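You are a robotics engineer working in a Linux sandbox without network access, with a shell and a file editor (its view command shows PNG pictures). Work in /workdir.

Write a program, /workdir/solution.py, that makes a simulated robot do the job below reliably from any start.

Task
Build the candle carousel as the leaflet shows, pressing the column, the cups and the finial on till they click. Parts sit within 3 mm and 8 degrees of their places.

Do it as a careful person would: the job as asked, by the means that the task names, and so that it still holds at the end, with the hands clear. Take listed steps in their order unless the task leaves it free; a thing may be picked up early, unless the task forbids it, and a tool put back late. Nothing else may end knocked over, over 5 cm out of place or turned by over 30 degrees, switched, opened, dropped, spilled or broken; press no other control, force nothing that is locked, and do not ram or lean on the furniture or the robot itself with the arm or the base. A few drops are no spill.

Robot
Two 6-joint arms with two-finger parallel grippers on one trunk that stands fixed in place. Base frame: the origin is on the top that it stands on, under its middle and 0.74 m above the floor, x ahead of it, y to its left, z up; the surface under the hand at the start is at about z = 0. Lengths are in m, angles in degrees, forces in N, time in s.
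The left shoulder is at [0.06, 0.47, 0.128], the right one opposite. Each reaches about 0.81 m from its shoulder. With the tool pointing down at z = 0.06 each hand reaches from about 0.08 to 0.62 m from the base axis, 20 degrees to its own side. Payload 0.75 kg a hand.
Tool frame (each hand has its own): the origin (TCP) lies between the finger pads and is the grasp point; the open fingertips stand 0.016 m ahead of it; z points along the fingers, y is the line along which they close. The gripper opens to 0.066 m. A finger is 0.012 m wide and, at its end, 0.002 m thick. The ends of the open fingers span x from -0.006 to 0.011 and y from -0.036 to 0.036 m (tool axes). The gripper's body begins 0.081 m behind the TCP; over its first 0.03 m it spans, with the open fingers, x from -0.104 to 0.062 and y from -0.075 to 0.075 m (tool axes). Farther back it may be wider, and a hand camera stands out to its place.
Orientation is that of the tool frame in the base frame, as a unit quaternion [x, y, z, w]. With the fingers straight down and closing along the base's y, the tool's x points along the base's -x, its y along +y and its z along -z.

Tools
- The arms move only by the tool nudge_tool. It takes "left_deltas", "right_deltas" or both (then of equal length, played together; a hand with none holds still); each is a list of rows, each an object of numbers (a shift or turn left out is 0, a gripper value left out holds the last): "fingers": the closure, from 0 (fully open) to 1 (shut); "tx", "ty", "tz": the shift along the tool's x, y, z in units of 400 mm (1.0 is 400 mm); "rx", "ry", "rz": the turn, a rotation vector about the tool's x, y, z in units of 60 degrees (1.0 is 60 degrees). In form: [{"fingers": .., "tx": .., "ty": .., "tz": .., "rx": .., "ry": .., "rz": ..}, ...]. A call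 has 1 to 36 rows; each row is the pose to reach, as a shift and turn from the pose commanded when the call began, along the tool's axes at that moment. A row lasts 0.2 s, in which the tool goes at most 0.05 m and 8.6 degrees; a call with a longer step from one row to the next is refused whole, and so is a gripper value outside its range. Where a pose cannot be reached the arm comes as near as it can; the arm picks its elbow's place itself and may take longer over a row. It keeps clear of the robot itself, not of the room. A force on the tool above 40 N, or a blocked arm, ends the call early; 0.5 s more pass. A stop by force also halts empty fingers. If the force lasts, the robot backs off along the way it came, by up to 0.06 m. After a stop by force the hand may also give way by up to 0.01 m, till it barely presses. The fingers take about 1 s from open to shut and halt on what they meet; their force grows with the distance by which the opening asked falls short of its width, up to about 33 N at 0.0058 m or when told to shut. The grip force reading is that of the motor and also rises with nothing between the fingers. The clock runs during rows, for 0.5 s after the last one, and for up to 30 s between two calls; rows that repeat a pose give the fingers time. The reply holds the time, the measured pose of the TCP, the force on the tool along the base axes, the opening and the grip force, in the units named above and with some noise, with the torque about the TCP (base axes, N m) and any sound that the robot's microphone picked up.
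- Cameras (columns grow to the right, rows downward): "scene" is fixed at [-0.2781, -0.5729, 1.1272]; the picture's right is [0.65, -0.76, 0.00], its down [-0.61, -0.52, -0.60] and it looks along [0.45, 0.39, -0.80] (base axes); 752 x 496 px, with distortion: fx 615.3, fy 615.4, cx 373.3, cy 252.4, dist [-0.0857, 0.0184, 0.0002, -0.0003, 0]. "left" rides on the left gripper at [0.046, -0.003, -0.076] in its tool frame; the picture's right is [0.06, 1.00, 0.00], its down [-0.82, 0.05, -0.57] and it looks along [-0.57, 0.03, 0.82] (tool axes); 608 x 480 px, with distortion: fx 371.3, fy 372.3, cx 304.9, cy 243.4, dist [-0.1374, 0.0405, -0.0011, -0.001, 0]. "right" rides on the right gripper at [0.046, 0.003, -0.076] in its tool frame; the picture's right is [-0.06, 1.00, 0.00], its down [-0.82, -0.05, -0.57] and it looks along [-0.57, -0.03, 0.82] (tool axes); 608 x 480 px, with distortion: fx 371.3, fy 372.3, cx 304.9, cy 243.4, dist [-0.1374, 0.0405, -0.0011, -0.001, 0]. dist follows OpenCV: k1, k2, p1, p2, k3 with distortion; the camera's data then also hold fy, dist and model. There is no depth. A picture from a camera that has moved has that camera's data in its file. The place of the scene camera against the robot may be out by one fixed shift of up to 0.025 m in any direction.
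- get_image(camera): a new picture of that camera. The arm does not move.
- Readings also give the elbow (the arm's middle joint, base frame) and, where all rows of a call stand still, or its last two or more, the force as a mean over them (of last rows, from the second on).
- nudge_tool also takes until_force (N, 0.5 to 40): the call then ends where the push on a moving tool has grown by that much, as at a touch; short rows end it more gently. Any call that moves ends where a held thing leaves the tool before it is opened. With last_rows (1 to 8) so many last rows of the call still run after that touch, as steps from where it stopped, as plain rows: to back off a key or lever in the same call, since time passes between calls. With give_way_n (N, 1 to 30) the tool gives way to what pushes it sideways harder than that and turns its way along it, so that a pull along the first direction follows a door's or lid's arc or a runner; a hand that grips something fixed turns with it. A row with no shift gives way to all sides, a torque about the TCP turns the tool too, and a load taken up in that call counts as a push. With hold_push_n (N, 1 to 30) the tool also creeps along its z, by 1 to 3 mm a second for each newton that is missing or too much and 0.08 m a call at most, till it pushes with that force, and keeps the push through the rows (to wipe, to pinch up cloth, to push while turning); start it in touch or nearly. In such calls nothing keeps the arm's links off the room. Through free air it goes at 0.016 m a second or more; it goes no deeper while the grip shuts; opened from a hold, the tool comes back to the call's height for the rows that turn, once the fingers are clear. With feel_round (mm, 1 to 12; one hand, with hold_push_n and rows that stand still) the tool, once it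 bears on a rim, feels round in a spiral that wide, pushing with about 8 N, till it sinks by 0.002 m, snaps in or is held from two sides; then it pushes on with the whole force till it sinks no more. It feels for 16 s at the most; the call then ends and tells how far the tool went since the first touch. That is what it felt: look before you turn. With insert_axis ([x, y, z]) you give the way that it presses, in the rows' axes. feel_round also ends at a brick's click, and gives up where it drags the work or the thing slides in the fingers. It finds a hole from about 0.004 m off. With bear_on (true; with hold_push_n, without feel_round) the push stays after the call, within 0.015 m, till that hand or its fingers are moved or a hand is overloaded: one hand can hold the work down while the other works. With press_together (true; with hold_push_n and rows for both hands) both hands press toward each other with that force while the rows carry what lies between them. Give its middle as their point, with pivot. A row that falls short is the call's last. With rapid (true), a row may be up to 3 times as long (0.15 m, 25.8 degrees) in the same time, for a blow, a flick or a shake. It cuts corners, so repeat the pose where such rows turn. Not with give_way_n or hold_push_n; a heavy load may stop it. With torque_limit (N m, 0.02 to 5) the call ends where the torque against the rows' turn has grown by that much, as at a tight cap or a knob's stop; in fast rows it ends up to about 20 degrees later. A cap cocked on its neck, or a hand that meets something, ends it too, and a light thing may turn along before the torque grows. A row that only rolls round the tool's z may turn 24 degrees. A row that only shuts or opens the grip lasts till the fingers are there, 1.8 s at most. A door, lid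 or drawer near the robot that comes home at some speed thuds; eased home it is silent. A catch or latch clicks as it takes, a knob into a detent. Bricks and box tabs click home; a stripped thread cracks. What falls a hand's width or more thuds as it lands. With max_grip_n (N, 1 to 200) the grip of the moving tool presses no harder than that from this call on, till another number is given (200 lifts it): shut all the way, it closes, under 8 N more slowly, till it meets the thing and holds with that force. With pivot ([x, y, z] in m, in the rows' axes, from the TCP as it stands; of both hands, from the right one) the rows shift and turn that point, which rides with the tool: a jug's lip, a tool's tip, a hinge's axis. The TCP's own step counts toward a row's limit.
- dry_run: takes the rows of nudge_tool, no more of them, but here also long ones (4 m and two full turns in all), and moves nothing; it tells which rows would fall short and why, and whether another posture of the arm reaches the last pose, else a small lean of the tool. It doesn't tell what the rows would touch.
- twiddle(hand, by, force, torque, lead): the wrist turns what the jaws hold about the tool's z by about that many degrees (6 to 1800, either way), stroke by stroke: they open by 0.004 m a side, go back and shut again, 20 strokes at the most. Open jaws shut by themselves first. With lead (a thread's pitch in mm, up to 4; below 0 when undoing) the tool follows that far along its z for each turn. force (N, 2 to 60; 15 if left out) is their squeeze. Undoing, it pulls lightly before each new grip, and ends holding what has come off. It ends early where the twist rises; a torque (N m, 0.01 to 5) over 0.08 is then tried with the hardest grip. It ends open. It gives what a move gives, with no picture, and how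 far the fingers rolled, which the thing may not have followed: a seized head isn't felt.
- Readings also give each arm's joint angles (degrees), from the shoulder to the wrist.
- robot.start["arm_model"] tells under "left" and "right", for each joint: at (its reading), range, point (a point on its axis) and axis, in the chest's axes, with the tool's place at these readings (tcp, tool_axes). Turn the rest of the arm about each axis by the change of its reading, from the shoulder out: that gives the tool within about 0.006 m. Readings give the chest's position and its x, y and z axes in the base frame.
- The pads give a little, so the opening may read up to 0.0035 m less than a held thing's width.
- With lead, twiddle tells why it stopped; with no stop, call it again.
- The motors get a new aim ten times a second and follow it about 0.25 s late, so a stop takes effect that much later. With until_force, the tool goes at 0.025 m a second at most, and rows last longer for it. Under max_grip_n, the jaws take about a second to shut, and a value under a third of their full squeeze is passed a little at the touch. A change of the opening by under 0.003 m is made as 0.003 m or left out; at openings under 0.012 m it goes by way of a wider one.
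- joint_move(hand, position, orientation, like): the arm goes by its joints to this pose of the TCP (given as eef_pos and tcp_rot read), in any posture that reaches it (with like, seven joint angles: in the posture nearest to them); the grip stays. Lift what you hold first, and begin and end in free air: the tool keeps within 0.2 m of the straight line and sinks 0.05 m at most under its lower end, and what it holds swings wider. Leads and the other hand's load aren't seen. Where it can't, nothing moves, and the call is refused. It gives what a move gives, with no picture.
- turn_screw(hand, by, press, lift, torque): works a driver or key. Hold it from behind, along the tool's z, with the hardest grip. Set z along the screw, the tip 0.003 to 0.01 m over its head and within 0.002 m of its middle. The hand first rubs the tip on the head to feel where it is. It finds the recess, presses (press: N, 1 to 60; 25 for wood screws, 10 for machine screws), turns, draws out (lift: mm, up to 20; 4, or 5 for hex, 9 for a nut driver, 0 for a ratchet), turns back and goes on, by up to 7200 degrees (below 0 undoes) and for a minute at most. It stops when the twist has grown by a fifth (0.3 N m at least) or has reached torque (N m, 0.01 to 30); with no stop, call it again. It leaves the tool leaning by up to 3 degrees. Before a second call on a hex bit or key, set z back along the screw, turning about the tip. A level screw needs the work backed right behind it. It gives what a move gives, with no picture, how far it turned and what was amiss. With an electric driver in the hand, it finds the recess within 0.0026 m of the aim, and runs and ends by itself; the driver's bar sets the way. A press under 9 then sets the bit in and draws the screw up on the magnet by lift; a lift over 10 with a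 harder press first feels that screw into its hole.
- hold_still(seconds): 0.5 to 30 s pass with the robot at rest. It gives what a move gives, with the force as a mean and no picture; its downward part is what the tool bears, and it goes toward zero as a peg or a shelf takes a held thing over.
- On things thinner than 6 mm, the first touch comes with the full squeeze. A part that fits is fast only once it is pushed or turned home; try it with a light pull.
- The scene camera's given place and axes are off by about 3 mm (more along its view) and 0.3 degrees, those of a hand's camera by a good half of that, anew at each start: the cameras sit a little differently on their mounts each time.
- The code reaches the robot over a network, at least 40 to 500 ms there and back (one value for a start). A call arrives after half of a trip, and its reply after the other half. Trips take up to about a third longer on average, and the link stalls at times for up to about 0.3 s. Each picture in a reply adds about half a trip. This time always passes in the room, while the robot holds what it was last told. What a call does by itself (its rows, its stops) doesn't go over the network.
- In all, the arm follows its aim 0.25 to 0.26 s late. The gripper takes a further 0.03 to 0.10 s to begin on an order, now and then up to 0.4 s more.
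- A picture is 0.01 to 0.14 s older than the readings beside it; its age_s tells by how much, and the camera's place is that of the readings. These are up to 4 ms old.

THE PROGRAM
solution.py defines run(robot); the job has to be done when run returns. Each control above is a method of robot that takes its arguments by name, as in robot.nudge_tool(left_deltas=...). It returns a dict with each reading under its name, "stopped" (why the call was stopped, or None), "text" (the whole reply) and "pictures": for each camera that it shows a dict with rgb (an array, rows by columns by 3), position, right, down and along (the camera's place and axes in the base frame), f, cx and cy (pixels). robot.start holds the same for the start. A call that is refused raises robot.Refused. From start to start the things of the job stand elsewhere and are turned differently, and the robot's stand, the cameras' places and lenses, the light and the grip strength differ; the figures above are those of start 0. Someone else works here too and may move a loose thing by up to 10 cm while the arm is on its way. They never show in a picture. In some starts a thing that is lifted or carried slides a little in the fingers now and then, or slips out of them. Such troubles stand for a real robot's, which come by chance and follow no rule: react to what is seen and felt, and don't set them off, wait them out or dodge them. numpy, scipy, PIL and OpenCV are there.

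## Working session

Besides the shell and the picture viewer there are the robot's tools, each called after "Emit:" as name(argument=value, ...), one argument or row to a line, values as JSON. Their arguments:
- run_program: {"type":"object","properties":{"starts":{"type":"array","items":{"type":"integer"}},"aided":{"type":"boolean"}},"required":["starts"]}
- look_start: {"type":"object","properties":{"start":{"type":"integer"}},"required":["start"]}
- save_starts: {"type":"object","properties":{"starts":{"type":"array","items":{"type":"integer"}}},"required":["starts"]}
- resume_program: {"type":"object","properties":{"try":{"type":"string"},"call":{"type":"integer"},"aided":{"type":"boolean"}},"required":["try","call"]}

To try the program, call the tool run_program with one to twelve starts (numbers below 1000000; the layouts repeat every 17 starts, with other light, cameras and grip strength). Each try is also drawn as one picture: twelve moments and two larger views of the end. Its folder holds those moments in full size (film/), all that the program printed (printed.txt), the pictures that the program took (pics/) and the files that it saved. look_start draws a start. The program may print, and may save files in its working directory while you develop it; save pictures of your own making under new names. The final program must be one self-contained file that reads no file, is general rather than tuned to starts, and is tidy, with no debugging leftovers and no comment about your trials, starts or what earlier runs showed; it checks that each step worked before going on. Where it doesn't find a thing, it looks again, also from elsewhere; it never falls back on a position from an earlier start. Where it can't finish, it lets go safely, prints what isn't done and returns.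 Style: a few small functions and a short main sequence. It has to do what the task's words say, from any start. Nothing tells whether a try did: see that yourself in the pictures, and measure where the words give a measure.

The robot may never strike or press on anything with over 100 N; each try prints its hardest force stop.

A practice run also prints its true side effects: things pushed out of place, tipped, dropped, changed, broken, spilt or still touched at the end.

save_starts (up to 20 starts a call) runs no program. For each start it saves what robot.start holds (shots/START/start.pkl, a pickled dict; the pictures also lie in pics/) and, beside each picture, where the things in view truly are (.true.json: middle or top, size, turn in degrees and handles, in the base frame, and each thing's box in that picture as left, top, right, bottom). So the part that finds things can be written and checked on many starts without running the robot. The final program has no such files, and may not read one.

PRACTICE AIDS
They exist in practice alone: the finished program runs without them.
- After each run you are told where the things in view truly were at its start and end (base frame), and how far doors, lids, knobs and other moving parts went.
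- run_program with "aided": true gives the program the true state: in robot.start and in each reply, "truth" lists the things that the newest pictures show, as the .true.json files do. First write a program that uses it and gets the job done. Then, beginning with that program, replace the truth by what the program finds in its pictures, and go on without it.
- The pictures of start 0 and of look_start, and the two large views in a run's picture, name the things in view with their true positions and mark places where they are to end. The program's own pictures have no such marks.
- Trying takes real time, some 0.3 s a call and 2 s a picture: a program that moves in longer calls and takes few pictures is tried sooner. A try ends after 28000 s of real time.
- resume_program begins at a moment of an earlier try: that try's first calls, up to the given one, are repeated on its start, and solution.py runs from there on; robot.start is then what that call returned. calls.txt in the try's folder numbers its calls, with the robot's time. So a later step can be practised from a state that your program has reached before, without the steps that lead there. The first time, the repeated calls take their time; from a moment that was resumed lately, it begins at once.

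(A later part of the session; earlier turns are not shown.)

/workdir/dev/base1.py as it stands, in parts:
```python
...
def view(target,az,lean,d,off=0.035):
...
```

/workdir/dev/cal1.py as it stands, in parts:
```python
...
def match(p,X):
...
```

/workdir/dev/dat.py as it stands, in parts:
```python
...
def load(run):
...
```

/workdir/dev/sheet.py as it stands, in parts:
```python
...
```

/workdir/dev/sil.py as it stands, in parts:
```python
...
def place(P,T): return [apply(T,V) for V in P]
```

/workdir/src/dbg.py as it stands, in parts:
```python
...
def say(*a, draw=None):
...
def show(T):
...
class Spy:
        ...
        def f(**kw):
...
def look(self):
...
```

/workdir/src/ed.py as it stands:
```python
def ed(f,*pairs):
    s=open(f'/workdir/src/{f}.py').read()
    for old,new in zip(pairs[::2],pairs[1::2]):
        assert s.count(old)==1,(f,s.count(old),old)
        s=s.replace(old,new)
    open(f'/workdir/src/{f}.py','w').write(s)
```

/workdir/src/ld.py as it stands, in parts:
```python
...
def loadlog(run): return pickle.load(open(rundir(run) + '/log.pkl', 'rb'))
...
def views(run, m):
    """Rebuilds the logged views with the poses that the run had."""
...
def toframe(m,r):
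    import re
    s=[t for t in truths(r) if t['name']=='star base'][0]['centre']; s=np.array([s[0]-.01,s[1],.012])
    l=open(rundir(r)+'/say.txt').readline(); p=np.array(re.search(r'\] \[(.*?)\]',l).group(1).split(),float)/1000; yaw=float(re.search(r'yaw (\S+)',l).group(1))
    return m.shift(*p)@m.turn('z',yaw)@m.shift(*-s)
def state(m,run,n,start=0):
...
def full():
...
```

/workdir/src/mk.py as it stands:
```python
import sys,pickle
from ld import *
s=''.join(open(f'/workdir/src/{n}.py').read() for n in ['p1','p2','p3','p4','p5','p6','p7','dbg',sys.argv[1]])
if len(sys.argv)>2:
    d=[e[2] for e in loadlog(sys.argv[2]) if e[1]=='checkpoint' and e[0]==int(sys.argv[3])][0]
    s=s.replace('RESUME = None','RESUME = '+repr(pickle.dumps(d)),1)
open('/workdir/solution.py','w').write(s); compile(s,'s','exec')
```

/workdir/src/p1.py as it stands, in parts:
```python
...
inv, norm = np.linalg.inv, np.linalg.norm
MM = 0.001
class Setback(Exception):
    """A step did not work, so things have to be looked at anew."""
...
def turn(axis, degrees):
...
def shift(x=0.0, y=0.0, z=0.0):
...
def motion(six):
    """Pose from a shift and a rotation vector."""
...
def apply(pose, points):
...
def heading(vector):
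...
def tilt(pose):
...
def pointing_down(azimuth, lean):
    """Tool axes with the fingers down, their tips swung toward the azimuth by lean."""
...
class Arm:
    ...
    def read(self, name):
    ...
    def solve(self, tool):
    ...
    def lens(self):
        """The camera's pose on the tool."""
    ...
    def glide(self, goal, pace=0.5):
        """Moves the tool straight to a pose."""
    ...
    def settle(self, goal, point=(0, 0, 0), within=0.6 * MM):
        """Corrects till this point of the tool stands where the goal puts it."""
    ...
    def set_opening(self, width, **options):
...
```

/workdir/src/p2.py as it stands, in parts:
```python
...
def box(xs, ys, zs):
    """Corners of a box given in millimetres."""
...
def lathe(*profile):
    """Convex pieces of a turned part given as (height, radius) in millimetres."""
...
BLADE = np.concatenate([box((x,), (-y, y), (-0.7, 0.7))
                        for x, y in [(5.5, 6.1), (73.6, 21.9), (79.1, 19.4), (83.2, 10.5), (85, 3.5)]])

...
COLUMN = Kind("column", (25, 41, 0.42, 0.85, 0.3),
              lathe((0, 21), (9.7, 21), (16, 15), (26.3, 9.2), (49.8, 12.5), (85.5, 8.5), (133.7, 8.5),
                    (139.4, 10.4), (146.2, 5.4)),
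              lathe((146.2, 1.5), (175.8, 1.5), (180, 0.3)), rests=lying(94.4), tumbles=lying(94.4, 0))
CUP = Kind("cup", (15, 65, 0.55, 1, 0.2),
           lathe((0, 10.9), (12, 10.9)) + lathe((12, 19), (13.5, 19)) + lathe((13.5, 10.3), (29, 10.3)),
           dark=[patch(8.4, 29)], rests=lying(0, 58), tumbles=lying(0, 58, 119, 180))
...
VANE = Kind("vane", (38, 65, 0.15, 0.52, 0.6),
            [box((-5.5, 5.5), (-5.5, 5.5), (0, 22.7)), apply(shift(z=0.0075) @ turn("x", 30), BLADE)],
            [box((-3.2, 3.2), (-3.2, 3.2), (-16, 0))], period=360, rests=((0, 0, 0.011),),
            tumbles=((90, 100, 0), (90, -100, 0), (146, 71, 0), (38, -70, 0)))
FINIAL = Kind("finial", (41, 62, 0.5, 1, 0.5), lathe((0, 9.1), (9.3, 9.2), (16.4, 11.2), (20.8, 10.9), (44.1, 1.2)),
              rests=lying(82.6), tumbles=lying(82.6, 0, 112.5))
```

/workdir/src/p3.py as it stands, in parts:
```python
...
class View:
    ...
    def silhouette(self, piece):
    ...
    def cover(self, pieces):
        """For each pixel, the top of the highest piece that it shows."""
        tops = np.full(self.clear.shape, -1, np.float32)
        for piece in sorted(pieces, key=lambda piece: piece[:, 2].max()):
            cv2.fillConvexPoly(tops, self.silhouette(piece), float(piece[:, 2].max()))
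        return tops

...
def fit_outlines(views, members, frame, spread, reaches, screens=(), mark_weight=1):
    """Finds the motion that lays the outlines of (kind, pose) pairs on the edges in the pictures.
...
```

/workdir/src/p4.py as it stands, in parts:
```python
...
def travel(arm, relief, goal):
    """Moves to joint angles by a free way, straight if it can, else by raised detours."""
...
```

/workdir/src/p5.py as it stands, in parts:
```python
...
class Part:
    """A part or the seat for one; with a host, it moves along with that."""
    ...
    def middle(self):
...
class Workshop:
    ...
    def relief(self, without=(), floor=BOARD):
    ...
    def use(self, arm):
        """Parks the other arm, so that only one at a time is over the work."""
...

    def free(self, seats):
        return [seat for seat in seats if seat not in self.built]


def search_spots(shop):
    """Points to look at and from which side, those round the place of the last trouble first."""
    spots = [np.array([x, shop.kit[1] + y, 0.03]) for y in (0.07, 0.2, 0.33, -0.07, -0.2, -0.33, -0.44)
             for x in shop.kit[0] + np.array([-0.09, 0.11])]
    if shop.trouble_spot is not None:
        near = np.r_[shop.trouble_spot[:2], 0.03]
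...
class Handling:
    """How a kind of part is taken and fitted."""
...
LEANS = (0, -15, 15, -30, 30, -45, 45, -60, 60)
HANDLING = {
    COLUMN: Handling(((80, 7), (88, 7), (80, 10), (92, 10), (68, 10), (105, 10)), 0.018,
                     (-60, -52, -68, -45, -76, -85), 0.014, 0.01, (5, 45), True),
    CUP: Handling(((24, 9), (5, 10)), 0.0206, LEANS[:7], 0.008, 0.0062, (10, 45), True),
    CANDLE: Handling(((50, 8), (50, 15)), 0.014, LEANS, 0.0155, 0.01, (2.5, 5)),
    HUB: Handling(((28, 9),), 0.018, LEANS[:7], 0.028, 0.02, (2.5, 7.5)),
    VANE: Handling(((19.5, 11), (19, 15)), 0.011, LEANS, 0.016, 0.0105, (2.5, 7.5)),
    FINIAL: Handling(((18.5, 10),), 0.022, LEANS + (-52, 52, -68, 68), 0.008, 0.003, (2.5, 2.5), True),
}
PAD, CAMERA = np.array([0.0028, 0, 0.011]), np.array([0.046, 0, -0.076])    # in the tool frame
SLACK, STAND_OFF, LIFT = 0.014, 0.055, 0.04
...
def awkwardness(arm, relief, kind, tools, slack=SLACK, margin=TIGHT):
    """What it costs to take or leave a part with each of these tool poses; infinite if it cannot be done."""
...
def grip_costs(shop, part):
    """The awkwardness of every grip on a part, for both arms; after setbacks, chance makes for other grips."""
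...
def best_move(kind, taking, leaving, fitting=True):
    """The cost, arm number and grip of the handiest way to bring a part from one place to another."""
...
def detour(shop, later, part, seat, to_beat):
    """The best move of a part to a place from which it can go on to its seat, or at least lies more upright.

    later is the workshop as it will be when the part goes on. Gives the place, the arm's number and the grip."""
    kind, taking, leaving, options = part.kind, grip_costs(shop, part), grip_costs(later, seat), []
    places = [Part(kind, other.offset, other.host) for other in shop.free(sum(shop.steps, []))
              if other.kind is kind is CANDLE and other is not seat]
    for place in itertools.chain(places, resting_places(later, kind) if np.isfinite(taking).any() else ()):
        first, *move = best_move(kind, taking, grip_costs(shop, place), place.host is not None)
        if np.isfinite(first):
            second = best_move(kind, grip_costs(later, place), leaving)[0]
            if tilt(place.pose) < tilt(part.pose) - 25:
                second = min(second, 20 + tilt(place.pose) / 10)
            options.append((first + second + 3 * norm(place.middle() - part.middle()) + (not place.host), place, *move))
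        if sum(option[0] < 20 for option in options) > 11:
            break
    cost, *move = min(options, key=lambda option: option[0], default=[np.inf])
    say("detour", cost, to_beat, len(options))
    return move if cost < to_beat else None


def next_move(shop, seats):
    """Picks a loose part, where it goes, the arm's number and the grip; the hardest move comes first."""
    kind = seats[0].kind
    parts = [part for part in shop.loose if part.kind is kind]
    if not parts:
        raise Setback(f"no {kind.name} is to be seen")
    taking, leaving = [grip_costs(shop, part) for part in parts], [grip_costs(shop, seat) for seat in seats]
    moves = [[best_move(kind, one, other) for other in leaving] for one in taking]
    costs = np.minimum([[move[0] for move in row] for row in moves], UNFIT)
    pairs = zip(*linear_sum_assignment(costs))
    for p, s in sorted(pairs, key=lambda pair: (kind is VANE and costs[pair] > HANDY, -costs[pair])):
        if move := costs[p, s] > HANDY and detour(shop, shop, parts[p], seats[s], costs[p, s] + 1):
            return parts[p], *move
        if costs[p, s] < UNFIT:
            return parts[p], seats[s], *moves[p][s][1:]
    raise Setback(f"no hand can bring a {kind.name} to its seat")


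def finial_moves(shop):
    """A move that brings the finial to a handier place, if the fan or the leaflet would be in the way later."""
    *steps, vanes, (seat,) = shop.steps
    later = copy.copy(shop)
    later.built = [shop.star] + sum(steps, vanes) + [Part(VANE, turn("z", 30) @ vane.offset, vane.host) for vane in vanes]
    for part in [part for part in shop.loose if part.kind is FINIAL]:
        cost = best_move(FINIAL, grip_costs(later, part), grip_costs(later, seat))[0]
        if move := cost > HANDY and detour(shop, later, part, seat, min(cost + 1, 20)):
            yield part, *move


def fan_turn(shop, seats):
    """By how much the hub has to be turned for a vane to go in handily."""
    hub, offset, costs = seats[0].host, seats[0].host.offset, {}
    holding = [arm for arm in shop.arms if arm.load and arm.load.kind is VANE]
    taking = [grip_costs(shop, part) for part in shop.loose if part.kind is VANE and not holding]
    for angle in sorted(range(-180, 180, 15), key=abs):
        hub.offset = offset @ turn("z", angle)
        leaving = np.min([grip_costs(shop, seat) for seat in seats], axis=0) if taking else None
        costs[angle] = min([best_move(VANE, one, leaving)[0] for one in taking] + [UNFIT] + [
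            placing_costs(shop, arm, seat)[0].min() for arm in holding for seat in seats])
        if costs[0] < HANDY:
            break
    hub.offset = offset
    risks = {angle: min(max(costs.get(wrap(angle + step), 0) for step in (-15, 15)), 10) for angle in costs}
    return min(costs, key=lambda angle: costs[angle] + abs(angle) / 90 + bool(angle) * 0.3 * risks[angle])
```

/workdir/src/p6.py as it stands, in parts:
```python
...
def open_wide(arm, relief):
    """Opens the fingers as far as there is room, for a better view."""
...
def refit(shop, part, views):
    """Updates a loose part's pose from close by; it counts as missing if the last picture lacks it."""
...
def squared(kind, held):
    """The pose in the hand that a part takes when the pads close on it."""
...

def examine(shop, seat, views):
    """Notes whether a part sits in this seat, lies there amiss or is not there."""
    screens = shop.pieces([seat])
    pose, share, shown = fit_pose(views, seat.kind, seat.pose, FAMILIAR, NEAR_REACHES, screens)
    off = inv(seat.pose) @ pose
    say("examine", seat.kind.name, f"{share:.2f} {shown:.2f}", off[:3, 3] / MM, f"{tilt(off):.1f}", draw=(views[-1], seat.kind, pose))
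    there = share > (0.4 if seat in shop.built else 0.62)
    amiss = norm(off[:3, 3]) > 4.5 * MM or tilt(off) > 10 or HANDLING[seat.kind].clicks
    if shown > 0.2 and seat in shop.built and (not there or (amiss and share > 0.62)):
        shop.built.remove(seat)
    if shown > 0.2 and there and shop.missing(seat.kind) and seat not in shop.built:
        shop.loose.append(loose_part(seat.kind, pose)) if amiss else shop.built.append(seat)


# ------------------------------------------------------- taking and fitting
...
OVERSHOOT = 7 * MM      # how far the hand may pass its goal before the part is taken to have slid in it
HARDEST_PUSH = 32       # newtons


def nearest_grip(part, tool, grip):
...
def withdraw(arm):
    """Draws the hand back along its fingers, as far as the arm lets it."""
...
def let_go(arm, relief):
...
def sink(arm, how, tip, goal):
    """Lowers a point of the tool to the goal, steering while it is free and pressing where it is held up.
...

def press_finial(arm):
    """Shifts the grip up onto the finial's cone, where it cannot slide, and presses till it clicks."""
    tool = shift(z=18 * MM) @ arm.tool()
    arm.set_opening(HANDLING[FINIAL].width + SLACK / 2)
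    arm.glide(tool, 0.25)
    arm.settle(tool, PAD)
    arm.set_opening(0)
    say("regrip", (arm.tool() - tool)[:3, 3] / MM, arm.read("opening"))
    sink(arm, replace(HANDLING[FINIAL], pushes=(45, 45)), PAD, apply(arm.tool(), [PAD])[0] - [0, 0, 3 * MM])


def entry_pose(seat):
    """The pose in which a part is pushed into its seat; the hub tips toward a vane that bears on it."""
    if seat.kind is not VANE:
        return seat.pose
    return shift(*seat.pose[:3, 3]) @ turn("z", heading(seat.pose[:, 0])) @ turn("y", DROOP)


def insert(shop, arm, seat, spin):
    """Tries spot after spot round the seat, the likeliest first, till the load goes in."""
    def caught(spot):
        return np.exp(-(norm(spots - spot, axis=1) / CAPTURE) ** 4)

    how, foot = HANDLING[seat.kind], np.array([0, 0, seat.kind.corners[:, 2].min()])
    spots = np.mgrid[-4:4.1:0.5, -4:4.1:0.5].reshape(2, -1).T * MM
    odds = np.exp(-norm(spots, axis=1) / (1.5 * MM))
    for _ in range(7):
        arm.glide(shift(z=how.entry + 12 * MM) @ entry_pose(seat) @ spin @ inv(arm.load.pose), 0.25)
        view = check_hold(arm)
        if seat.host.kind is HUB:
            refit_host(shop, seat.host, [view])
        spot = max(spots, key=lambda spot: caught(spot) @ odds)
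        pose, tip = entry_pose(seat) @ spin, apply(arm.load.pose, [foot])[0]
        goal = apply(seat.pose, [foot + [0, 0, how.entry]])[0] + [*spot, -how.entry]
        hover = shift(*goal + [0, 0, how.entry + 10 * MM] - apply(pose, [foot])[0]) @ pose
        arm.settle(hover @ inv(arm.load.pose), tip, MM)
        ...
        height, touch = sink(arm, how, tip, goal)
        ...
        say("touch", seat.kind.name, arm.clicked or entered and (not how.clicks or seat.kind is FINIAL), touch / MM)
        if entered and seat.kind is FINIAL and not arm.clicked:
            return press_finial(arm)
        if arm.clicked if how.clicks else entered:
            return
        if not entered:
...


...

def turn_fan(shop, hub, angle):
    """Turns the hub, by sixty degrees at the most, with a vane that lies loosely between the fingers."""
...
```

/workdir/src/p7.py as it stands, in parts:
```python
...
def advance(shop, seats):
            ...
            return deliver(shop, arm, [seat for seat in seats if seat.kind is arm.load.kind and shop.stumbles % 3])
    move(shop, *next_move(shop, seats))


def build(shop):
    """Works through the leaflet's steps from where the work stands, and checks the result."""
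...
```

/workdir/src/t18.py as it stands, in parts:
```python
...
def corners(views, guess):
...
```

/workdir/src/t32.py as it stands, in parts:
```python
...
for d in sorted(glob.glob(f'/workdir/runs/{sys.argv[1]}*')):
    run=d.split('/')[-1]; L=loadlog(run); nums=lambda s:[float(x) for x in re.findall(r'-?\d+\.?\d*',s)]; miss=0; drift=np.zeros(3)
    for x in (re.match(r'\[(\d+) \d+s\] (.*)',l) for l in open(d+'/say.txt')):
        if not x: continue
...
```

```bash
cd /workdir/src; cat > t33.py <<'E'
"""replays the chain of hold fits with other models and priors; prints the offset of the tip at successful insertions"""
from ld import *
import re, itertools
m=full(); K=m.KINDS; MM=.001; inv=m.inv
nums=lambda s:[float(x) for x in re.findall(r'-?\d+\.?\d*',s)]
kindname=sys.argv[1]; cases=[]
for d in sorted(glob.glob('/workdir/runs/025*')):
    run=d.split('/')[-1]; L=loadlog(run); V=views(run,m); chain=[]
    for x in (re.match(r'\[(\d+) \d+s\] (.*)',l) for l in open(d+'/say.txt')):
        if not x: continue
        n,t=int(x[1]),x[2]
        if t.startswith('MOVE'): chain=[]
        if t.startswith('hold '+kindname):
            dr=[e for e in L if e[1]=='draw' and e[0]==n and e[2]['text'].startswith('hold')][0][2]
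            chain.append((n,dr['pose'],nums(t.split('[')[1])[:3],nums(t.split('[')[2])[:3]))
        if t.startswith('hover'): spot=nums(t)[:2]
        if t.startswith('end'): end=nums(t)
        if t.startswith('touch '+kindname) and 'True' in t:
            vs=[V.n(c[0]) for c in chain]; tool=vs[0].pose@inv(vs[0].arm.lens()); first=inv(tool)@chain[0][1]
            held=first.copy(); held[:3,:3]=m.motion(np.r_[0,0,0,-np.array(chain[0][3])])[:3,:3]@first[:3,:3]; held[:3,3]-=np.array(chain[0][2])*MM
            cases.append((run,n,vs,held,chain[-1][1],np.r_[np.add(spot,end[:2]),end[2]]))
def hold(kind,view,held,spread):
    tool=view.pose@inv(view.arm.lens()); fits=[]; held=m.squared(K[kindname],held)
    frame=tool@m.shift(*m.PAD)@m.turn('y',np.degrees(np.arctan2(held[0,2],held[2,2])))
    for slide,swing in itertools.product((0,-5,5,-10,10,16,-16,22),(0,12,-12,25,-25)):
        pose=frame@m.shift(z=slide*MM)@m.turn('y',swing)@inv(frame)@tool@held
        change,share,shown=m.fit_outlines([view],[(kind,pose)],frame,spread+(1 if kind.period else 0,),m.NEAR_REACHES)
        fits.append((share-0.12*bool(fits),change@pose))
        if fits[-1][0]>0.75: break
    s,p=max(fits,key=lambda f:f[0]); return inv(tool)@p,s
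def test(label,kind,spread,anchor):
    R=[]
    for run,n,vs,held,old,off in cases:
        h=held
        for v in (vs[-1:] if anchor else vs): h,s=hold(kind,v,h,spread)
        foot=[[0,0,kind.corners[:,2].min()]]; new=vs[-1].pose@inv(vs[-1].arm.lens())@h
        e=off+(m.apply(new,foot)-m.apply(old,foot))[0]/MM; az=m.heading(old[:3,3]-vs[-1].pose[:3,3])
        R.append([*(m.turn('z',-az)[:3,:3]@e),s])
    R=np.array(R); print(kindname,label,spread,anchor,'mean',R.mean(0),'sd',R.std(0),'>1.6:',(np.hypot(R[:,0],R[:,1])>1.6).sum(),'of',len(R),flush=True)
k=K[kindname]; kinds={'old':k}
if kindname=='vane':
    for w,p in [(5.6,3.2),(5.6,3.3),(5.7,3.2)]:
        kinds[f'{w} {p}']=m.replace(k,body=[m.box((-w,w),(-w,w),(0,22.7)),k.body[1]],trim=[m.box((-p,p),(-p,p),(-16,0))])
    kinds['x1.018']=m.replace(k,body=[b*1.018 for b in k.body],trim=[b*[1.018,1.018,1] for b in k.trim])
if kindname=='finial':
    kinds['x.98']=m.replace(k,body=[b*.98 for b in k.body]); kinds['r.98']=m.replace(k,body=[b*[.98,.98,1] for b in k.body])
for label,kind in kinds.items():
    test(label,kind,(1.5,.2,1.5,.7,3),False)
    test(label,kind,(1.5,.2,1.5,.7,3),True)
    test(label,kind,(.5,.2,2,.7,3),True)
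E
export OMP_NUM_THREADS=1; nproc; for k in vane finial cup candle; do timeout 560 python t33.py $k > /tmp/t33_$k.txt 2>&1 & done; wait; cat /tmp/t33_*.txt
```

```text
1
finial old (1.5, 0.2, 1.5, 0.7, 3) False mean [ 1.3 -0.2  0.2  1. ] sd [0.9 0.6 0.5 0. ] >1.6: 4 of 16
finial old (1.5, 0.2, 1.5, 0.7, 3) True mean [ 1.3 -0.2  0.1  1. ] sd [0.7 0.6 0.5 0. ] >1.6: 4 of 16
finial old (0.5, 0.2, 2, 0.7, 3) True mean [ 1.2 -0.2 -0.1  1. ] sd [0.6 0.6 0.7 0. ] >1.6: 4 of 16
finial x.98 (1.5, 0.2, 1.5, 0.7, 3) False mean [-0.2 -0.2  1.4  1. ] sd [0.8 0.6 0.6 0. ] >1.6: 2 of 16
finial x.98 (1.5, 0.2, 1.5, 0.7, 3) True mean [ 0.  -0.2  1.   1. ] sd [0.7 0.6 0.5 0. ] >1.6: 1 of 16
finial x.98 (0.5, 0.2, 2, 0.7, 3) True mean [ 0.4 -0.2  0.6  0.9] sd [0.8 0.6 0.7 0.1] >1.6: 1 of 16
finial r.98 (1.5, 0.2, 1.5, 0.7, 3) False mean [ 0.4 -0.2  0.9  1. ] sd [0.6 0.6 0.6 0. ] >1.6: 2 of 16
finial r.98 (1.5, 0.2, 1.5, 0.7, 3) True mean [ 0.6 -0.2  0.4  1. ] sd [0.6 0.6 0.5 0. ] >1.6: 2 of 16
finial r.98 (0.5, 0.2, 2, 0.7, 3) True mean [ 0.8 -0.2  0.1  0.9] sd [0.6 0.6 0.7 0.1] >1.6: 2 of 16
vane old (1.5, 0.2, 1.5, 0.7, 3) False mean [-1.2 -0.2 -0.1  0.9] sd [1.  0.7 1.1 0. ] >1.6: 29 of 70
vane old (1.5, 0.2, 1.5, 0.7, 3) True mean [-1.  -0.2 -0.4  0.9] sd [1.2 0.6 1.2 0. ] >1.6: 25 of 70
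vane old (0.5, 0.2, 2, 0.7, 3) True mean [-0.8 -0.2 -0.8  0.9] sd [1.5 0.6 1.3 0. ] >1.6: 19 of 70
vane 5.6 3.2 (1.5, 0.2, 1.5, 0.7, 3) False mean [-1.1 -0.2 -0.2  0.9] sd [1.  0.6 1.1 0. ] >1.6: 23 of 70
vane 5.6 3.2 (1.5, 0.2, 1.5, 0.7, 3) True mean [-0.9 -0.2 -0.5  0.9] sd [1.1 0.6 1.2 0. ] >1.6: 22 of 70
vane 5.6 3.2 (0.5, 0.2, 2, 0.7, 3) True mean [-0.7 -0.2 -0.8  0.9] sd [1.5 0.6 1.3 0. ] >1.6: 18 of 70
vane 5.6 3.3 (1.5, 0.2, 1.5, 0.7, 3) False mean [-0.9 -0.2 -0.4  0.9] sd [1.  0.6 1.1 0. ] >1.6: 22 of 70
vane 5.6 3.3 (1.5, 0.2, 1.5, 0.7, 3) True mean [-0.9 -0.2 -0.5  0.9] sd [1.1 0.6 1.1 0. ] >1.6: 21 of 70
vane 5.6 3.3 (0.5, 0.2, 2, 0.7, 3) True mean [-0.7 -0.2 -0.8  0.9] sd [1.5 0.6 1.3 0. ] >1.6: 17 of 70
vane 5.7 3.2 (1.5, 0.2, 1.5, 0.7, 3) False mean [-0.9 -0.2 -0.4  0.9] sd [1.  0.6 1.1 0.1] >1.6: 19 of 70
vane 5.7 3.2 (1.5, 0.2, 1.5, 0.7, 3) True mean [-0.8 -0.2 -0.6  0.9] sd [1.1 0.6 1.1 0.1] >1.6: 22 of 70
vane 5.7 3.2 (0.5, 0.2, 2, 0.7, 3) True mean [-0.6 -0.2 -1.   0.9] sd [1.6 0.6 1.7 0.1] >1.6: 20 of 70
```

```bash
cd /workdir/src; cat /tmp/t33_*.txt | grep -v "^finial\|^vane [o5]"; python - <<'E'
s=open('t33.py').read()
s=s[:s.index("k=K[kindname]; kinds=")]+'''k=K[kindname]
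if kindname=='vane':
    for label,kind in {'x1.018':m.replace(k,body=[b*1.018 for b in k.body],trim=[b*[1.018,1.018,1] for b in k.trim]),
                       'peg17':m.replace(k,trim=[m.box((-3.2,3.2),(-3.2,3.2),(-16.6,0))]),
                       'all':m.replace(k,body=[b*1.018 for b in k.body],trim=[b*1.018 for b in k.trim])}.items():
        test(label,kind,(1.5,.2,1.5,.7,3),False)
'''
open('t34.py','w').write(s)
E
export OMP_NUM_THREADS=1; time timeout 500 python t34.py vane
```

```text
vane x1.018 (1.5, 0.2, 1.5, 0.7, 3) False mean [ 0.  -0.2 -1.5  0.9] sd [1.  0.7 1.1 0. ] >1.6: 10 of 70
vane peg17 (1.5, 0.2, 1.5, 0.7, 3) False mean [-1.2 -0.2 -0.1  0.9] sd [1.1 0.7 1.2 0. ] >1.6: 26 of 70
vane all (1.5, 0.2, 1.5, 0.7, 3) False mean [ 0.  -0.2 -1.5  0.9] sd [1.  0.7 1.1 0. ] >1.6: 10 of 70
real	0m59.191s
user	0m54.331s
sys	0m5.714s
```

```bash
cd /workdir/src; mkdir -p bak25 && cp p?.py dbg.py bak25/; python - <<'E'
from ed import ed
ed('p2',
'''                        for x, y in [(5.5, 6.1), (73.6, 21.9), (79.1, 19.4), (83.2, 10.5), (85, 3.5)]])''',
'''                        for x, y in [(5.6, 6.2), (74.9, 22.3), (80.5, 19.7), (84.7, 10.7), (86.5, 3.6)]])''',
'''[box((-5.5, 5.5), (-5.5, 5.5), (0, 22.7)), apply(shift(z=0.0075)''','''[box((-5.6, 5.6), (-5.6, 5.6), (0, 23.1)), apply(shift(z=0.0076)''',
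'''box((-3.2, 3.2), (-3.2, 3.2), (-16, 0))''','''box((-3.25, 3.25), (-3.25, 3.25), (-16, 0))''',
'''lathe((0, 9.1), (9.3, 9.2), (16.4, 11.2), (20.8, 10.9), (44.1, 1.2))''','''lathe((0, 8.9), (9.1, 9), (16.1, 11), (20.4, 10.7), (43.3, 1.2))''')
ed('p3',
'''            cv2.fillConvexPoly(tops, self.silhouette(piece), float(piece[:, 2].max()))''',
'''            if apply(inv(self.pose), piece)[:, 2].min() > 0.01:
                cv2.fillConvexPoly(tops, self.silhouette(piece), float(piece[:, 2].max()))''')
ed('p5',
'''    def free(self, seats):
        return [seat for seat in seats if seat not in self.built]
''','''    def free(self, seats):
        return [seat for seat in seats if seat not in self.built]

    def due(self, kind):
        """The loose parts to go on with; vanes for the arm with the longer way come while the fan has room."""
        parts = [part for part in self.loose if part.kind is kind]
        far = [part for part in parts if (part.pose[1, 3] - self.kit[1]) * self.star.pose[1, 3] < 0]
        return far if far and kind is VANE and self.stumbles % 3 < 2 else parts
''',
'''    parts = [part for part in shop.loose if part.kind is kind]
    if not parts:''','''    parts = shop.due(kind)
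    if not parts:''',
'''for part in shop.loose if part.kind is VANE and not holding]''','''for part in shop.due(VANE) if not holding]''',
'''    for part in [part for part in shop.loose if part.kind is FINIAL]:''','''    for part in shop.due(FINIAL):''',
'''            options.append((first + second + 3 * norm(place.middle() - part.middle()) + (not place.host), place, *move))''',
'''            risk = (not place.host) + 5 * (kind is VANE and abs(tilt(place.pose) - 90) > 10)
            options.append((first + second + 3 * norm(place.middle() - part.middle()) + risk, place, *move))''',
'''    FINIAL: Handling(((18.5, 10),), 0.022, LEANS + (-52, 52, -68, 68), 0.008, 0.003, (2.5, 2.5), True),''',
'''    FINIAL: Handling(((18.2, 10),), 0.022, LEANS + (-52, 52, -68, 68), 0.008, 0.0045, (2.5, 2.5), True),''')
s=open('p6.py').read()
a=s.index('def press_finial'); b=s.index('def entry_pose')
open('p6.py','w').write(s[:a]+s[b:])
ed('p6',
'''def examine(shop, seat, views):
    """Notes whether a part sits in this seat, lies there amiss or is not there."""''',
'''def sits_in(seat, pose, leeway):
    off = inv(seat.pose) @ pose
    return norm(off[:3, 3]) < leeway and tilt(off) < 10


def examine(shop, seat, views, leeway):
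    """Notes whether a part sits in this seat, lies there amiss or is not there."""''',
'''    off = inv(seat.pose) @ pose
    say("examine", seat.kind.name, f"{share:.2f} {shown:.2f}", off[:3, 3] / MM, f"{tilt(off):.1f}",''',
'''    say("examine", seat.kind.name, f"{share:.2f} {shown:.2f}", (inv(seat.pose) @ pose)[:3, 3] / MM, f"{tilt(inv(seat.pose) @ pose):.1f}",''',
'''    amiss = norm(off[:3, 3]) > 4.5 * MM or tilt(off) > 10 or HANDLING[seat.kind].clicks''',
'''    amiss = HANDLING[seat.kind].clicks or not sits_in(seat, pose, leeway)''',
'''    odds = np.exp(-norm(spots, axis=1) / (1.5 * MM))
''','''    sight = (seat.pose @ spin)[:2, :3] @ (foot - apply(inv(arm.load.pose), [CAMERA])[0]) / 0.11
    odds = np.exp(-norm(spots - 0.5 * np.outer(spots @ sight, sight) / max(sight @ sight, 1), axis=1) / (1.3 * MM))
''',
'''        if entered and seat.kind is FINIAL and not arm.clicked:
            return press_finial(arm)
        if arm.clicked if how.clicks else entered:
''','''        if arm.clicked if seat.kind in (COLUMN, CUP) else entered:
''',
'''    shop.built.append(seat)
    let_go(arm, shop.relief([seat]))
''','''    if seat.kind is FINIAL and not arm.clicked:
        shop.loose.append(Part(FINIAL, seat.pose))
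        return let_go(arm, shop.relief(shop.loose[-1:]))
    shop.built.append(seat)
    let_go(arm, shop.relief([seat]))
''',
'''        examine(shop, seat, views)
''','''        examine(shop, seat, views, 5 * MM)
''',
'''def turn_fan(''','''def press_finial(shop, finial, seat):
    """Presses the finial, which stands on its pin, till it clicks: the fingers bear on its cone like a fork."""
    leans = np.array([[0], [73], [-73], [66], [-66], [59], [-59]])
    forks = shift(z=0.034) @ pointing_down(np.arange(0, 360, 15), leans) @ shift(*-FORK)
    costs = np.array([awkwardness(arm, shop.relief([finial]), FINIAL, seat.pose @ forks) for arm in shop.arms])
    costs += np.minimum(abs(leans), 73 - abs(leans)) / 14 + shop.stumbles * shop.dice.random(costs.shape)
    if np.isinf(costs.min()):
        raise Setback("no hand can press the finial")
    number, *best = np.unravel_index(costs.argmin(), costs.shape)
    arm, fork = shop.arms[number], seat.pose @ forks[tuple(best)]
    say("PRESS", arm.side, leans[best[0]], costs.min(), show(fork))
    shop.use(arm)
    travel(arm, shop.relief(), arm.solve(fork @ shift(z=-STAND_OFF)))
    open_wide(arm, shop.relief())
    refit(shop, finial, [arm.look()])
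    if not sits_in(seat, finial.pose, 8 * MM):
        raise Setback("the finial does not stand on its pin")
    fork, arm.clicked = shift(*(finial.pose - seat.pose)[:2, 3]) @ fork, False
    arm.glide(shift(z=0.022) @ fork, 0.25)
    arm.settle(shift(z=0.02) @ fork, FORK, MM)
    arm.set_opening(FORK_OPENING)
    with contextlib.suppress(Setback):
        sink(arm, Handling((), 0, (), 0.006, 0, (45, 45)), FORK, apply(fork, [FORK])[0])
    if arm.clicked:
        shop.loose.remove(finial)
        shop.built.append(seat)
    arm.set_opening(HANDLING[FINIAL].width + SLACK)
    withdraw(arm)
    if not arm.clicked:
        raise Setback("the finial does not click")


def turn_fan(''',
'''HARDEST_PUSH = 32       # newtons
''','''HARDEST_PUSH = 32       # newtons
FORK, FORK_OPENING = np.array([0.0028, 0, 0.006]), 0.013    # where the finial's tip lies between pressing fingers
''')
ed('p7',
'''                examine(shop, seat, views)''','''                examine(shop, seat, views, 10 * MM)''',
'''    move(shop, *next_move(shop, seats))''','''    for finial in shop.due(FINIAL):
        if seats[0].kind is FINIAL and sits_in(seats[0], finial.pose, 8 * MM):
            return press_finial(shop, finial, seats[0])
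    move(shop, *next_move(shop, seats))''')
E
cat > t35.py <<'E'
"""offline planner from the first checkpoint of runs"""
from ld import *
import time,os
m=full(); m.checkpoint=lambda s:None; m.inspect=lambda s:None
only=os.environ.get('ONLY')
def move(shop,part,place,a,g):
    global line,t
    c=m.best_move(part.kind,m.grip_costs(shop,part),m.grip_costs(shop,place),bool(place.host))[0]
    shop.loose.remove(part); line+=f" {part.kind.name[:3]}{'LR'[a]}{np.degrees(np.arctan2(-g[2,0],-g[2,2])):.0f}({c:.1f})"
    if part.kind is m.FINIAL and place.host: shop.loose.append(m.Part(part.kind,place.pose))
    elif place in sum(shop.steps,[]): shop.built.append(place)
    else: shop.loose.append(m.Part(part.kind,place.pose)); line+=f'*{(place.middle()[:2]*1000).round()}t{m.tilt(place.pose):.0f}'
def turn_fan(shop,hub,angle):
    global line
    hub.offset=hub.offset@m.turn('z',np.clip(angle,-60,60)); line+=f' TURN{angle}'
def press(shop,finial,seat):
    global line
    leans=np.array([[0],[73],[-73],[66],[-66],[59],[-59]]); forks=m.shift(z=0.034)@m.pointing_down(np.arange(0,360,15),leans)@m.shift(*-m.FORK)
    costs=np.array([m.awkwardness(arm,shop.relief([finial]),m.FINIAL,seat.pose@forks) for arm in shop.arms])
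    line+=' PRESS '+str(costs.min((0,2))); shop.loose.remove(finial); shop.built.append(seat)
m.move=move; m.turn_fan=turn_fan; m.press_finial=press
for r in sys.argv[1:]:
    L=loadlog(r); cps=[e for e in L if e[1]=='checkpoint']
    if only: cps=[e for e in cps if len(e[2]['built'])==12 and not any(e[2].get('loads',[]))]
    if not cps: print(r,'none'); continue
    shop=state(m,r,cps[0][0]); shop.stumbles=0; line=f"{r} y{shop.kit[1]:.3f}"
    try: m.build(shop)
    except m.Setback as e: line+=' !'+str(e)
    print(line,flush=True)
E
export OMP_NUM_THREADS=1; ls ../runs | grep -E "^02[0-5]"; time ONLY=1 timeout 570 python t35.py $(ls ../runs | grep -E "^025")
```

```text
020_start340
020_start345
020_start348
020_start351
020_start354
020_start355
021_start340
022_start340
023_start340
024_start340
025_start358
025_start359
025_start360
025_start361
025_start363
025_start364
025_start366
025_start367
025_start368
025_start369
025_start370
025_start373
025_start358 y0.005 vanR15(1.1) vanR30(0.7) vanR15(1.1) vanL-60(1.6) vanL15(1.2) vanL30(1.1) finR-60(0.8) PRESS [inf  0.  0.  0.  0.  0.  0.]
025_start359 y-0.042 vanL30(0.9) vanL45(1.4) vanL45(0.8) vanR15(0.8) vanR15(0.7) vanR0(0.6) finL60(0.8) PRESS [inf  0.  0.  0.  0.  0.  0.]
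025_start360 y-0.093 vanL45(1.4) vanL45(1.4) vanL45(0.8) vanR15(0.6) vanR0(0.5) vanR0(0.5) finR-60(0.7) PRESS [0.3 0.  0.  0.  0.  0.  0. ]
025_start361 y0.009 vanR30(1.1) vanR15(1.3) vanR30(0.7) vanL15(0.8) TURN90 vanL60(1.7) vanL30(1.2) finL-60(1.9) PRESS [inf  0.  0.  0.  0.  0.  0.]
025_start363 y0.109 vanR45(1.4) TURN45 vanR45(1.5) TURN60 vanR45(1.4) vanL0(0.7) vanL15(0.8) vanL0(0.7) finL30(0.4) PRESS [0.8 0.1 0.  0.  0.  0.  0. ]
025_start364 y-0.045 vanL30(0.9) vanL45(1.4) vanL45(0.8) vanR15(0.9) vanR15(0.8) vanR0(0.4) finL-60(0.7) PRESS [inf  0.  0.  0.  0.  0.  0.]
025_start366 y0.008 vanR30(1.2) vanR30(1.3) vanR15(1.3) vanL30(1.4) vanL30(1.3) vanL15(1.1) finR30(0.4) PRESS [inf  0.  0.  0.  0.  0.  0.]
025_start367 y0.008 vanR30(1.2) vanR30(1.3) vanR30(1.4) vanL30(1.4) vanL30(1.2) vanL30(1.2) finL30(0.5) PRESS [inf  0.  0.  0.  0.  0.  0.]
025_start368 y0.006 vanR15(1.2) vanR30(0.6) vanR30(1.3) vanL15(0.9) TURN90 vanL-60(1.6) vanL30(1.2) finL60(0.8) PRESS [inf  0.  0.  0.  0.  0.  0.]
025_start369 y0.011 vanR30(1.1) vanR45(0.8) vanR30(1.3) vanL30(1.4) vanL15(1.1) vanL15(1.0) finL60(0.8) PRESS [inf  0.  0.  0.  0.  0.  0.]
025_start370 y0.006 vanR15(1.1) vanR30(0.7) vanR15(1.3) vanL15(1.2) vanL15(1.0) TURN90 vanL30(1.3) finL-60(0.7) PRESS [inf  0.  0.  0.  0.  0.  0.]
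025_start373 y0.015 vanR30(1.2) vanR30(1.2) vanR30(1.3) vanL30(1.4) vanL30(1.0) vanL15(0.9) finL-60(0.7) PRESS [inf  0.  0.  0.  0.  0.  0.]
real	1m59.837s
user	1m49.779s
sys	0m9.926s
```

```bash
cd /workdir/src; export OMP_NUM_THREADS=1; timeout 400 python t35.py $(ls ../runs | grep -E "^020"); grep -n "checkpoint\|MOVE finial" ../runs/025_start368/say.txt | grep -B1 "MOVE finial" | cut -c1-100
```

```text
020_start340 y-0.039 colL-60(0.2) finL105(0.0)*[465.  99.]t83 cupL30(0.4) cupR15(0.2) cupR0(0.0) cupR0(0.0) cupR0(0.0) canR30(0.5) canL30(0.4) canL30(0.4) canL0(0.1) canL0(0.1) hubR15(0.2) vanL30(1.3) vanL30(1.3) vanL30(1.4) vanR30(1.6) vanR15(0.8) vanR15(0.8) finL-60(0.7) PRESS [inf  0.  0.  0.  0.  0.  0.]
020_start345 y0.011 colR-68(2.0) finL105(0.0)*[ 244. -148.]t83 cupR30(0.4) cupR15(0.2) cupL0(0.1) cupR0(0.0) cupR0(0.0) canR45(0.6) canL15(0.2) canL15(0.2) canL0(0.1) canL0(0.1) hubR30(0.4) vanR30(1.3) vanR30(1.3) vanR45(0.7) vanL15(1.0) vanL15(0.8) TURN75 vanL15(1.0) finR45(0.6) PRESS [inf  0.  0.  0.  0.  0.  0.]
020_start348 y0.007 colL-68(0.2) finL-60(0.1)*[454. 145.]t83 cupL30(0.4) cupR30(0.4) cupR15(0.2) cupR0(0.0) cupR0(0.0) canR45(0.7) canL15(0.2) canL15(0.2) canL0(0.1) canL0(0.1) hubR30(0.4) vanR30(1.3) vanR30(1.3) vanR45(0.7) vanL15(0.9) TURN-75 vanL45(1.7) vanL30(1.3) finL-45(0.8) PRESS [inf  0.  0.  0.  0.  0.  0.]
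020_start351 y0.006 colL-68(0.6) finL-68(0.0)*[489. 129.]t83 cupR-75(0.0)*[ 265. -255.]t58 cupR30(0.4) cupL15(0.2) cupR15(0.2) cupR0(0.0) cupR0(0.0) canR45(0.6) canL15(0.2) canL15(0.2) canL0(0.1) canL0(0.1) hubR30(0.4) vanR30(1.2) vanR30(1.2) vanR45(0.7) vanL15(0.9) TURN-90 vanL45(1.8) vanL30(1.3) finL-60(0.7) PRESS [inf  0.  0.  0.  0.  0.  0.]
020_start354 y0.010 !no hand can bring a column to its seat
020_start355 y0.050 colL-68(0.2) finL120(0.4)*[444. 209.]t83 cupR30(0.4) cupR30(0.4) cupL15(0.3) cupR0(0.0) cupR0(0.0) canL0(0.1) !no candle is to be seen
78:[242 730s] checkpoint
80:[242 730s] MOVE finial left from [493.   74.9  22. ] t83.5@-155 y-154.6 to [384.7 149.1  21. ] t8
--
695:[1105 1876s] checkpoint
696:[1105 1876s] MOVE finial left from [384.4 147.8  21.5] t84.2@20 y20.2 to [330.9   8.1 221.6] t2.
```

```bash
cd /workdir; ./sy 020_start354 0 330 | cut -c1-170 | head -50; echo; ./sy 020_start355 0 260 | cut -c1-170| head -50
```

```text
77 search [0.2 0.1 0] 0 ['column', 'cup', 'candle', 'hub', 'vane', 'finial'] 
79 search [0.4 0.1 0] 0 ['cup', 'candle', 'hub', 'vane'] 
82 search [0.2 0.2 0] 0 ['cup', 'candle', 'hub', 'vane'] 
84 search [0.4 0.2 0] 0 ['cup', 'hub', 'vane'] 
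86 search [0.2 0.3 0] 0 ['cup', 'hub', 'vane'] 
89 search [0.4 0.3 0] 0 ['cup', 'hub', 'vane'] 
93 search [0.2 -0.1 0] 0 ['cup', 'hub', 'vane'] 
95 search [0.4 -0.1 0] 0 ['cup', 'vane'] 
98 search [0.2 -0.2 0] 0 ['cup'] 
100 search [0.4 -0.2 0] 0 [] 
100 [327 9.5 12] t0.0@0 y0.0 {'column': 0, 'cup': 0, 'candle': 0, 'hub': 0, 'vane': 0, 'finial': 0} [array([-0.1, -0.5, -0.8]), array([-0.7, 1.3, 0.3])]
100 detour 2.9807944000114484 101 1
100 MOVE column left from [457 133 31] t93@-60 y120 to [272 -131 33] t94@-97 y82 False lean 150
106 refit column 0.00 0.00 [0 0 0] [457 133 31] t93@-60 y120
106 SETBACK a column is not where it was
116 host star base 0.95 0.94 [0.1 0.2 -0.5] [327 9.7 11] t0.1@-167 y0.0 1
116 examine column 0.10 0.86 [-13 5.6 -0.7] 6.3
120 search [0.5 0.1 0] 0 [] ['[456 133 32] t93@-60 y120']
123 search [0.5 0.1 0] 3 [] ['[456 133 35] t95@-60 y120']
123 detour inf 101 0
123 SETBACK no hand can bring a column to its seat
136 host star base 0.95 0.89 [0 -0.4 0.1] [327 9.4 11] t0.1@-164 y0.1 1
136 examine column 0.10 0.93 [-11 -13 6.1] 8.2
136 detour 3.0901201385064465 101 1
136 MOVE column left from [456 133 35] t95@-60 y120 to [287 -104 33] t94@-109 y70 False lean 135
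142 refit column 0.97 0.55 [0.7 -0.6 -0.5] [457 132 35] t95@-60 y142
145 refit column 0.98 0.49 [0 -0 -0.1] [457 132 35] t95@-60 y157
151 grasp err [-1.7 -0.3 -0.6] [-1.1, 1.4, 0.6] [38 33 86 32 25 -46]
154 hold column 0.71 0.11 20 open 0.0177 [0.3 0.6 -0.3] [0.3 -0.6 0.3]
154 to [287 -104 33] t94@-109 y70 False
157 hold column 0.86 0.13 6 open 0.0168 [5.1 0.3 -0.3] [0.1 -2 0.1]
158  down 2.5 0 [1 2.3 5.1] [-4.0, 8.3, -0.4]
159  down 5.0 0 [1.6 -0.2 6.7] [-1.4, 2.7, 0.7]
160  down 7.5 0 [1.4 -0.7 5.5] [0.8, -1.5, 1.1]
161  down 10 0 [0.5 -0.4 4.1] [0.3, -0.4, 1.8]
162  down 12 0 [-0.3 -0.1 1.1] [2.0, -2.5, 1.9]
163  down 15 0 [-0.2 -0.2 0.3] [1.3, -1.2, 2.9]
164  down 15 0 [-0.1 -0.3 0.3] [3.7, -3.5, 7.0]
169 refit column 0.97 0.52 [-4.9 0.8 0.7] [282 -104 34] t94@-107 y65
169 MOVE column right from [282 -104 34] t94@-107 y72 to [327 9.4 33] t0.1@-164 y0.1 True lean -68
174 refit column 0.97 0.51 [-0.1 0.7 0.8] [282 -103 35] t94@-107 y66
177 refit column 0.99 0.41 [0.4 0.3 -0.5] [282 -103 34] t94@-107 y68
181 grasp err [-1 -0.5 -1.2] [-0.4, -0.4, -2.8] [49 -0.8 135 28 23 -47]
184 hold column 0.99 0.13 1 open 0.0185 [0.6 -2.4 1.1] [0.7 0.5 1.7]
184 to [327 9.4 33] t0.1@-164 y0.1 True
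187 hold column 0.83 0.12 1 open 0.0173 [-0.8 -0.1 -0.2] [0 0 0]
187 host star base 0.86 0.41 [0.2 0.1 0.4] [327 9.5 12] t0.1@-169 y0.1 1
190 hold column 0.95 0.12 1 open 0.0173 [1.3 -0.2 2.2] [0 0.9 0.1]
193 hover [0 0] [0.4 -0.7 21] [40 45 59 64 92 72]
194  down 2.5 0 [0.6 -0.3 21] [-0.7, -0.9, 0.4]

79 search [0.2 0.1 0] 0 ['cup', 'candle', 'hub', 'vane'] 
81 search [0.4 0.1 0] 0 ['cup', 'candle', 'hub', 'vane'] 
84 search [0.2 0.3 0] 0 ['cup', 'candle', 'hub', 'vane'] 
86 search [0.4 0.3 0] 0 ['cup', 'hub', 'vane'] 
88 search [0.2 0.4 0] 0 ['cup', 'candle', 'hub', 'vane'] 
91 search [0.4 0.4 0] 0 ['cup', 'candle', 'hub', 'vane'] 
96 search [0.2 -0 0] 0 ['cup', 'candle', 'hub', 'vane'] 
98 search [0.4 -0 0] 0 ['cup', 'candle'] 
101 search [0.2 -0.1 0] 0 ['cup', 'candle'] 
103 search [0.4 -0.1 0] 0 ['cup', 'candle'] 
105 search [0.2 -0.3 0] 0 ['candle'] 
108 search [0.4 -0.3 0] 0 ['candle'] 
110 search [0.2 -0.4 0] 0 ['candle'] 
113 search [0.4 -0.4 0] 0 ['candle'] 
117 search [0.3 0.2 0] 1 ['candle'] 
119 search [0.5 0.2 0] 1 ['candle'] 
122 search [0.3 0.3 0] 1 ['candle'] 
125 search [0.5 0.3 0] 1 ['candle'] 
128 search [0.3 0.4 0] 1 ['candle'] 
130 search [0.5 0.4 0] 1 ['candle'] 
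133 search [0.3 0 0] 1 ['candle'] 
135 search [0.5 0 0] 1 ['candle'] 
139 search [0.3 -0.1 0] 1 ['candle'] 
141 search [0.5 -0.1 0] 1 ['candle'] 
143 search [0.3 -0.2 0] 1 ['candle'] 
145 search [0.5 -0.2 0] 1 ['candle'] 
148 search [0.3 -0.3 0] 1 ['candle'] 
150 search [0.5 -0.3 0] 1 ['candle'] 
155 search [0.3 0.1 0] 2 ['candle'] 
157 search [0.5 0.1 0] 2 ['candle'] 
160 search [0.3 0.3 0] 2 ['candle'] 
162 search [0.5 0.3 0] 2 ['candle'] 
165 search [0.3 0.4 0] 2 ['candle'] 
167 search [0.5 0.4 0] 2 ['candle'] 
172 search [0.3 -0 0] 2 ['candle'] 
174 search [0.5 -0 0] 2 ['candle'] 
176 search [0.3 -0.1 0] 2 ['candle'] 
180 search [0.5 -0.1 0] 2 ['candle'] 
184 search [0.3 -0.3 0] 2 ['candle'] 
186 search [0.5 -0.3 0] 2 ['candle'] 
188 search [0.3 -0.4 0] 2 ['candle'] 
190 search [0.5 -0.4 0] 2 ['candle'] 
190 [321 50 12] t0.0@0 y-1.6 {'column': 0, 'cup': 0, 'candle': 4, 'hub': 0, 'vane': 0, 'finial': 0} [array([0.4, 0.7, -0.9]), array([1.5, -0.3, -0.1])]
190 MOVE column left from [352 194 35] t94@7 y-173 to [321 50 34] t0.0@0 y-1.6 True lean -68
196 refit column 0.98 0.45 [0.2 0.2 0.4] [352 194 35] t94@7 y-179
199 refit column 0.99 0.33 [-0.2 -0.2 -0.4] [352 194 35] t94@7 y-151
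201 grasp err [0.4 -0.3 1.6] [4.6, -1.5, -0.3] [28 41 67 15 92 -146]
204 hold column 0.99 0.11 1 open 0.0179 [0.8 -0.3 -0.1] [0.1 -0.3 0.3]
204 to [321 50 34] t0.0@0 y-1.6 True
208 hold column 0.99 0.10 1 open 0.0179 [0.5 -0.1 -0.2] [0.1 0.2 0.2]
```

```bash
cd /workdir/src; python mk.py x3 025_start368 1105
```

```text
(no output)
```

Emit:
resume_program(
  try="025_start368",
  call=1105,
)

```text
start 368: the program ran to its end; ended at 1985 s after 72 calls; force stops 0; side effects: none; picture: runs/026_start368/film.png
truly, at the start (base frame, m): star base middle [0.337, 0.008, 0.03], turned -90.0 degrees; carousel candle middle [0.303, 0.371, 0.059], turned -90.0 degrees; carousel candle middle [0.303, 0.327, 0.059], turned -90.0 degrees; carousel candle middle [0.303, 0.283, 0.059], turned -90.0 degrees; carousel candle middle [0.303, 0.239, 0.059], turned -90.0 degrees; carousel candle middle [0.303, 0.195, 0.059], turned -90.0 degrees; fan hub middle [0.468, -0.127, 0.033], turned -90.0 degrees; fan vane middle [0.443, 0.37, 0.041], turned 0.0 degrees; fan vane middle [0.443, 0.308, 0.04], turned 0.0 degrees; fan vane middle [0.443, 0.246, 0.041], turned 0.0 degrees; fan vane middle [0.443, -0.23, 0.041], turned 0.0 degrees; fan vane middle [0.443, -0.292, 0.041], turned 0.0 degrees; fan vane middle [0.443, -0.354, 0.041], turned 0.0 degrees; centre column middle [0.4, 0.18, 0.026], turned 70.0 degrees; candle cup middle [0.294, -0.141, 0.027], turned 18.0 degrees; candle cup middle [0.323, -0.215, 0.027], turned -90.0 degrees
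truly, at the end (base frame, m): star base middle [0.337, 0.008, 0.03], turned -90.0 degrees; carousel candle middle [0.259, 0.058, 0.086], turned -14.0 degrees; carousel candle middle [0.353, 0.088, 0.086], turned 179.0 degrees; carousel candle middle [0.411, 0.008, 0.086], turned 158.0 degrees; carousel candle middle [0.259, -0.041, 0.086], turned 167.0 degrees; carousel candle middle [0.353, -0.072, 0.086], turned -125.0 degrees; fan hub middle [0.328, 0.008, 0.207], turned -157.0 degrees; fan vane middle [0.384, -0.035, 0.206], turned -37.0 degrees; fan vane middle [0.393, 0.036, 0.205], turned 23.0 degrees; fan vane middle [0.337, 0.079, 0.204], turned 83.0 degrees; fan vane middle [0.262, -0.019, 0.207], turned -157.0 degrees; fan vane middle [0.271, 0.052, 0.205], turned 143.0 degrees; fan vane middle [0.318, -0.062, 0.207], turned -97.0 degrees; centre column middle [0.328, 0.008, 0.124], turned 60.0 degrees; candle cup middle [0.259, -0.041, 0.049], turned 71.0 degrees; candle cup middle [0.26, 0.057, 0.049], turned 115.0 degrees
The carousel is built.
```

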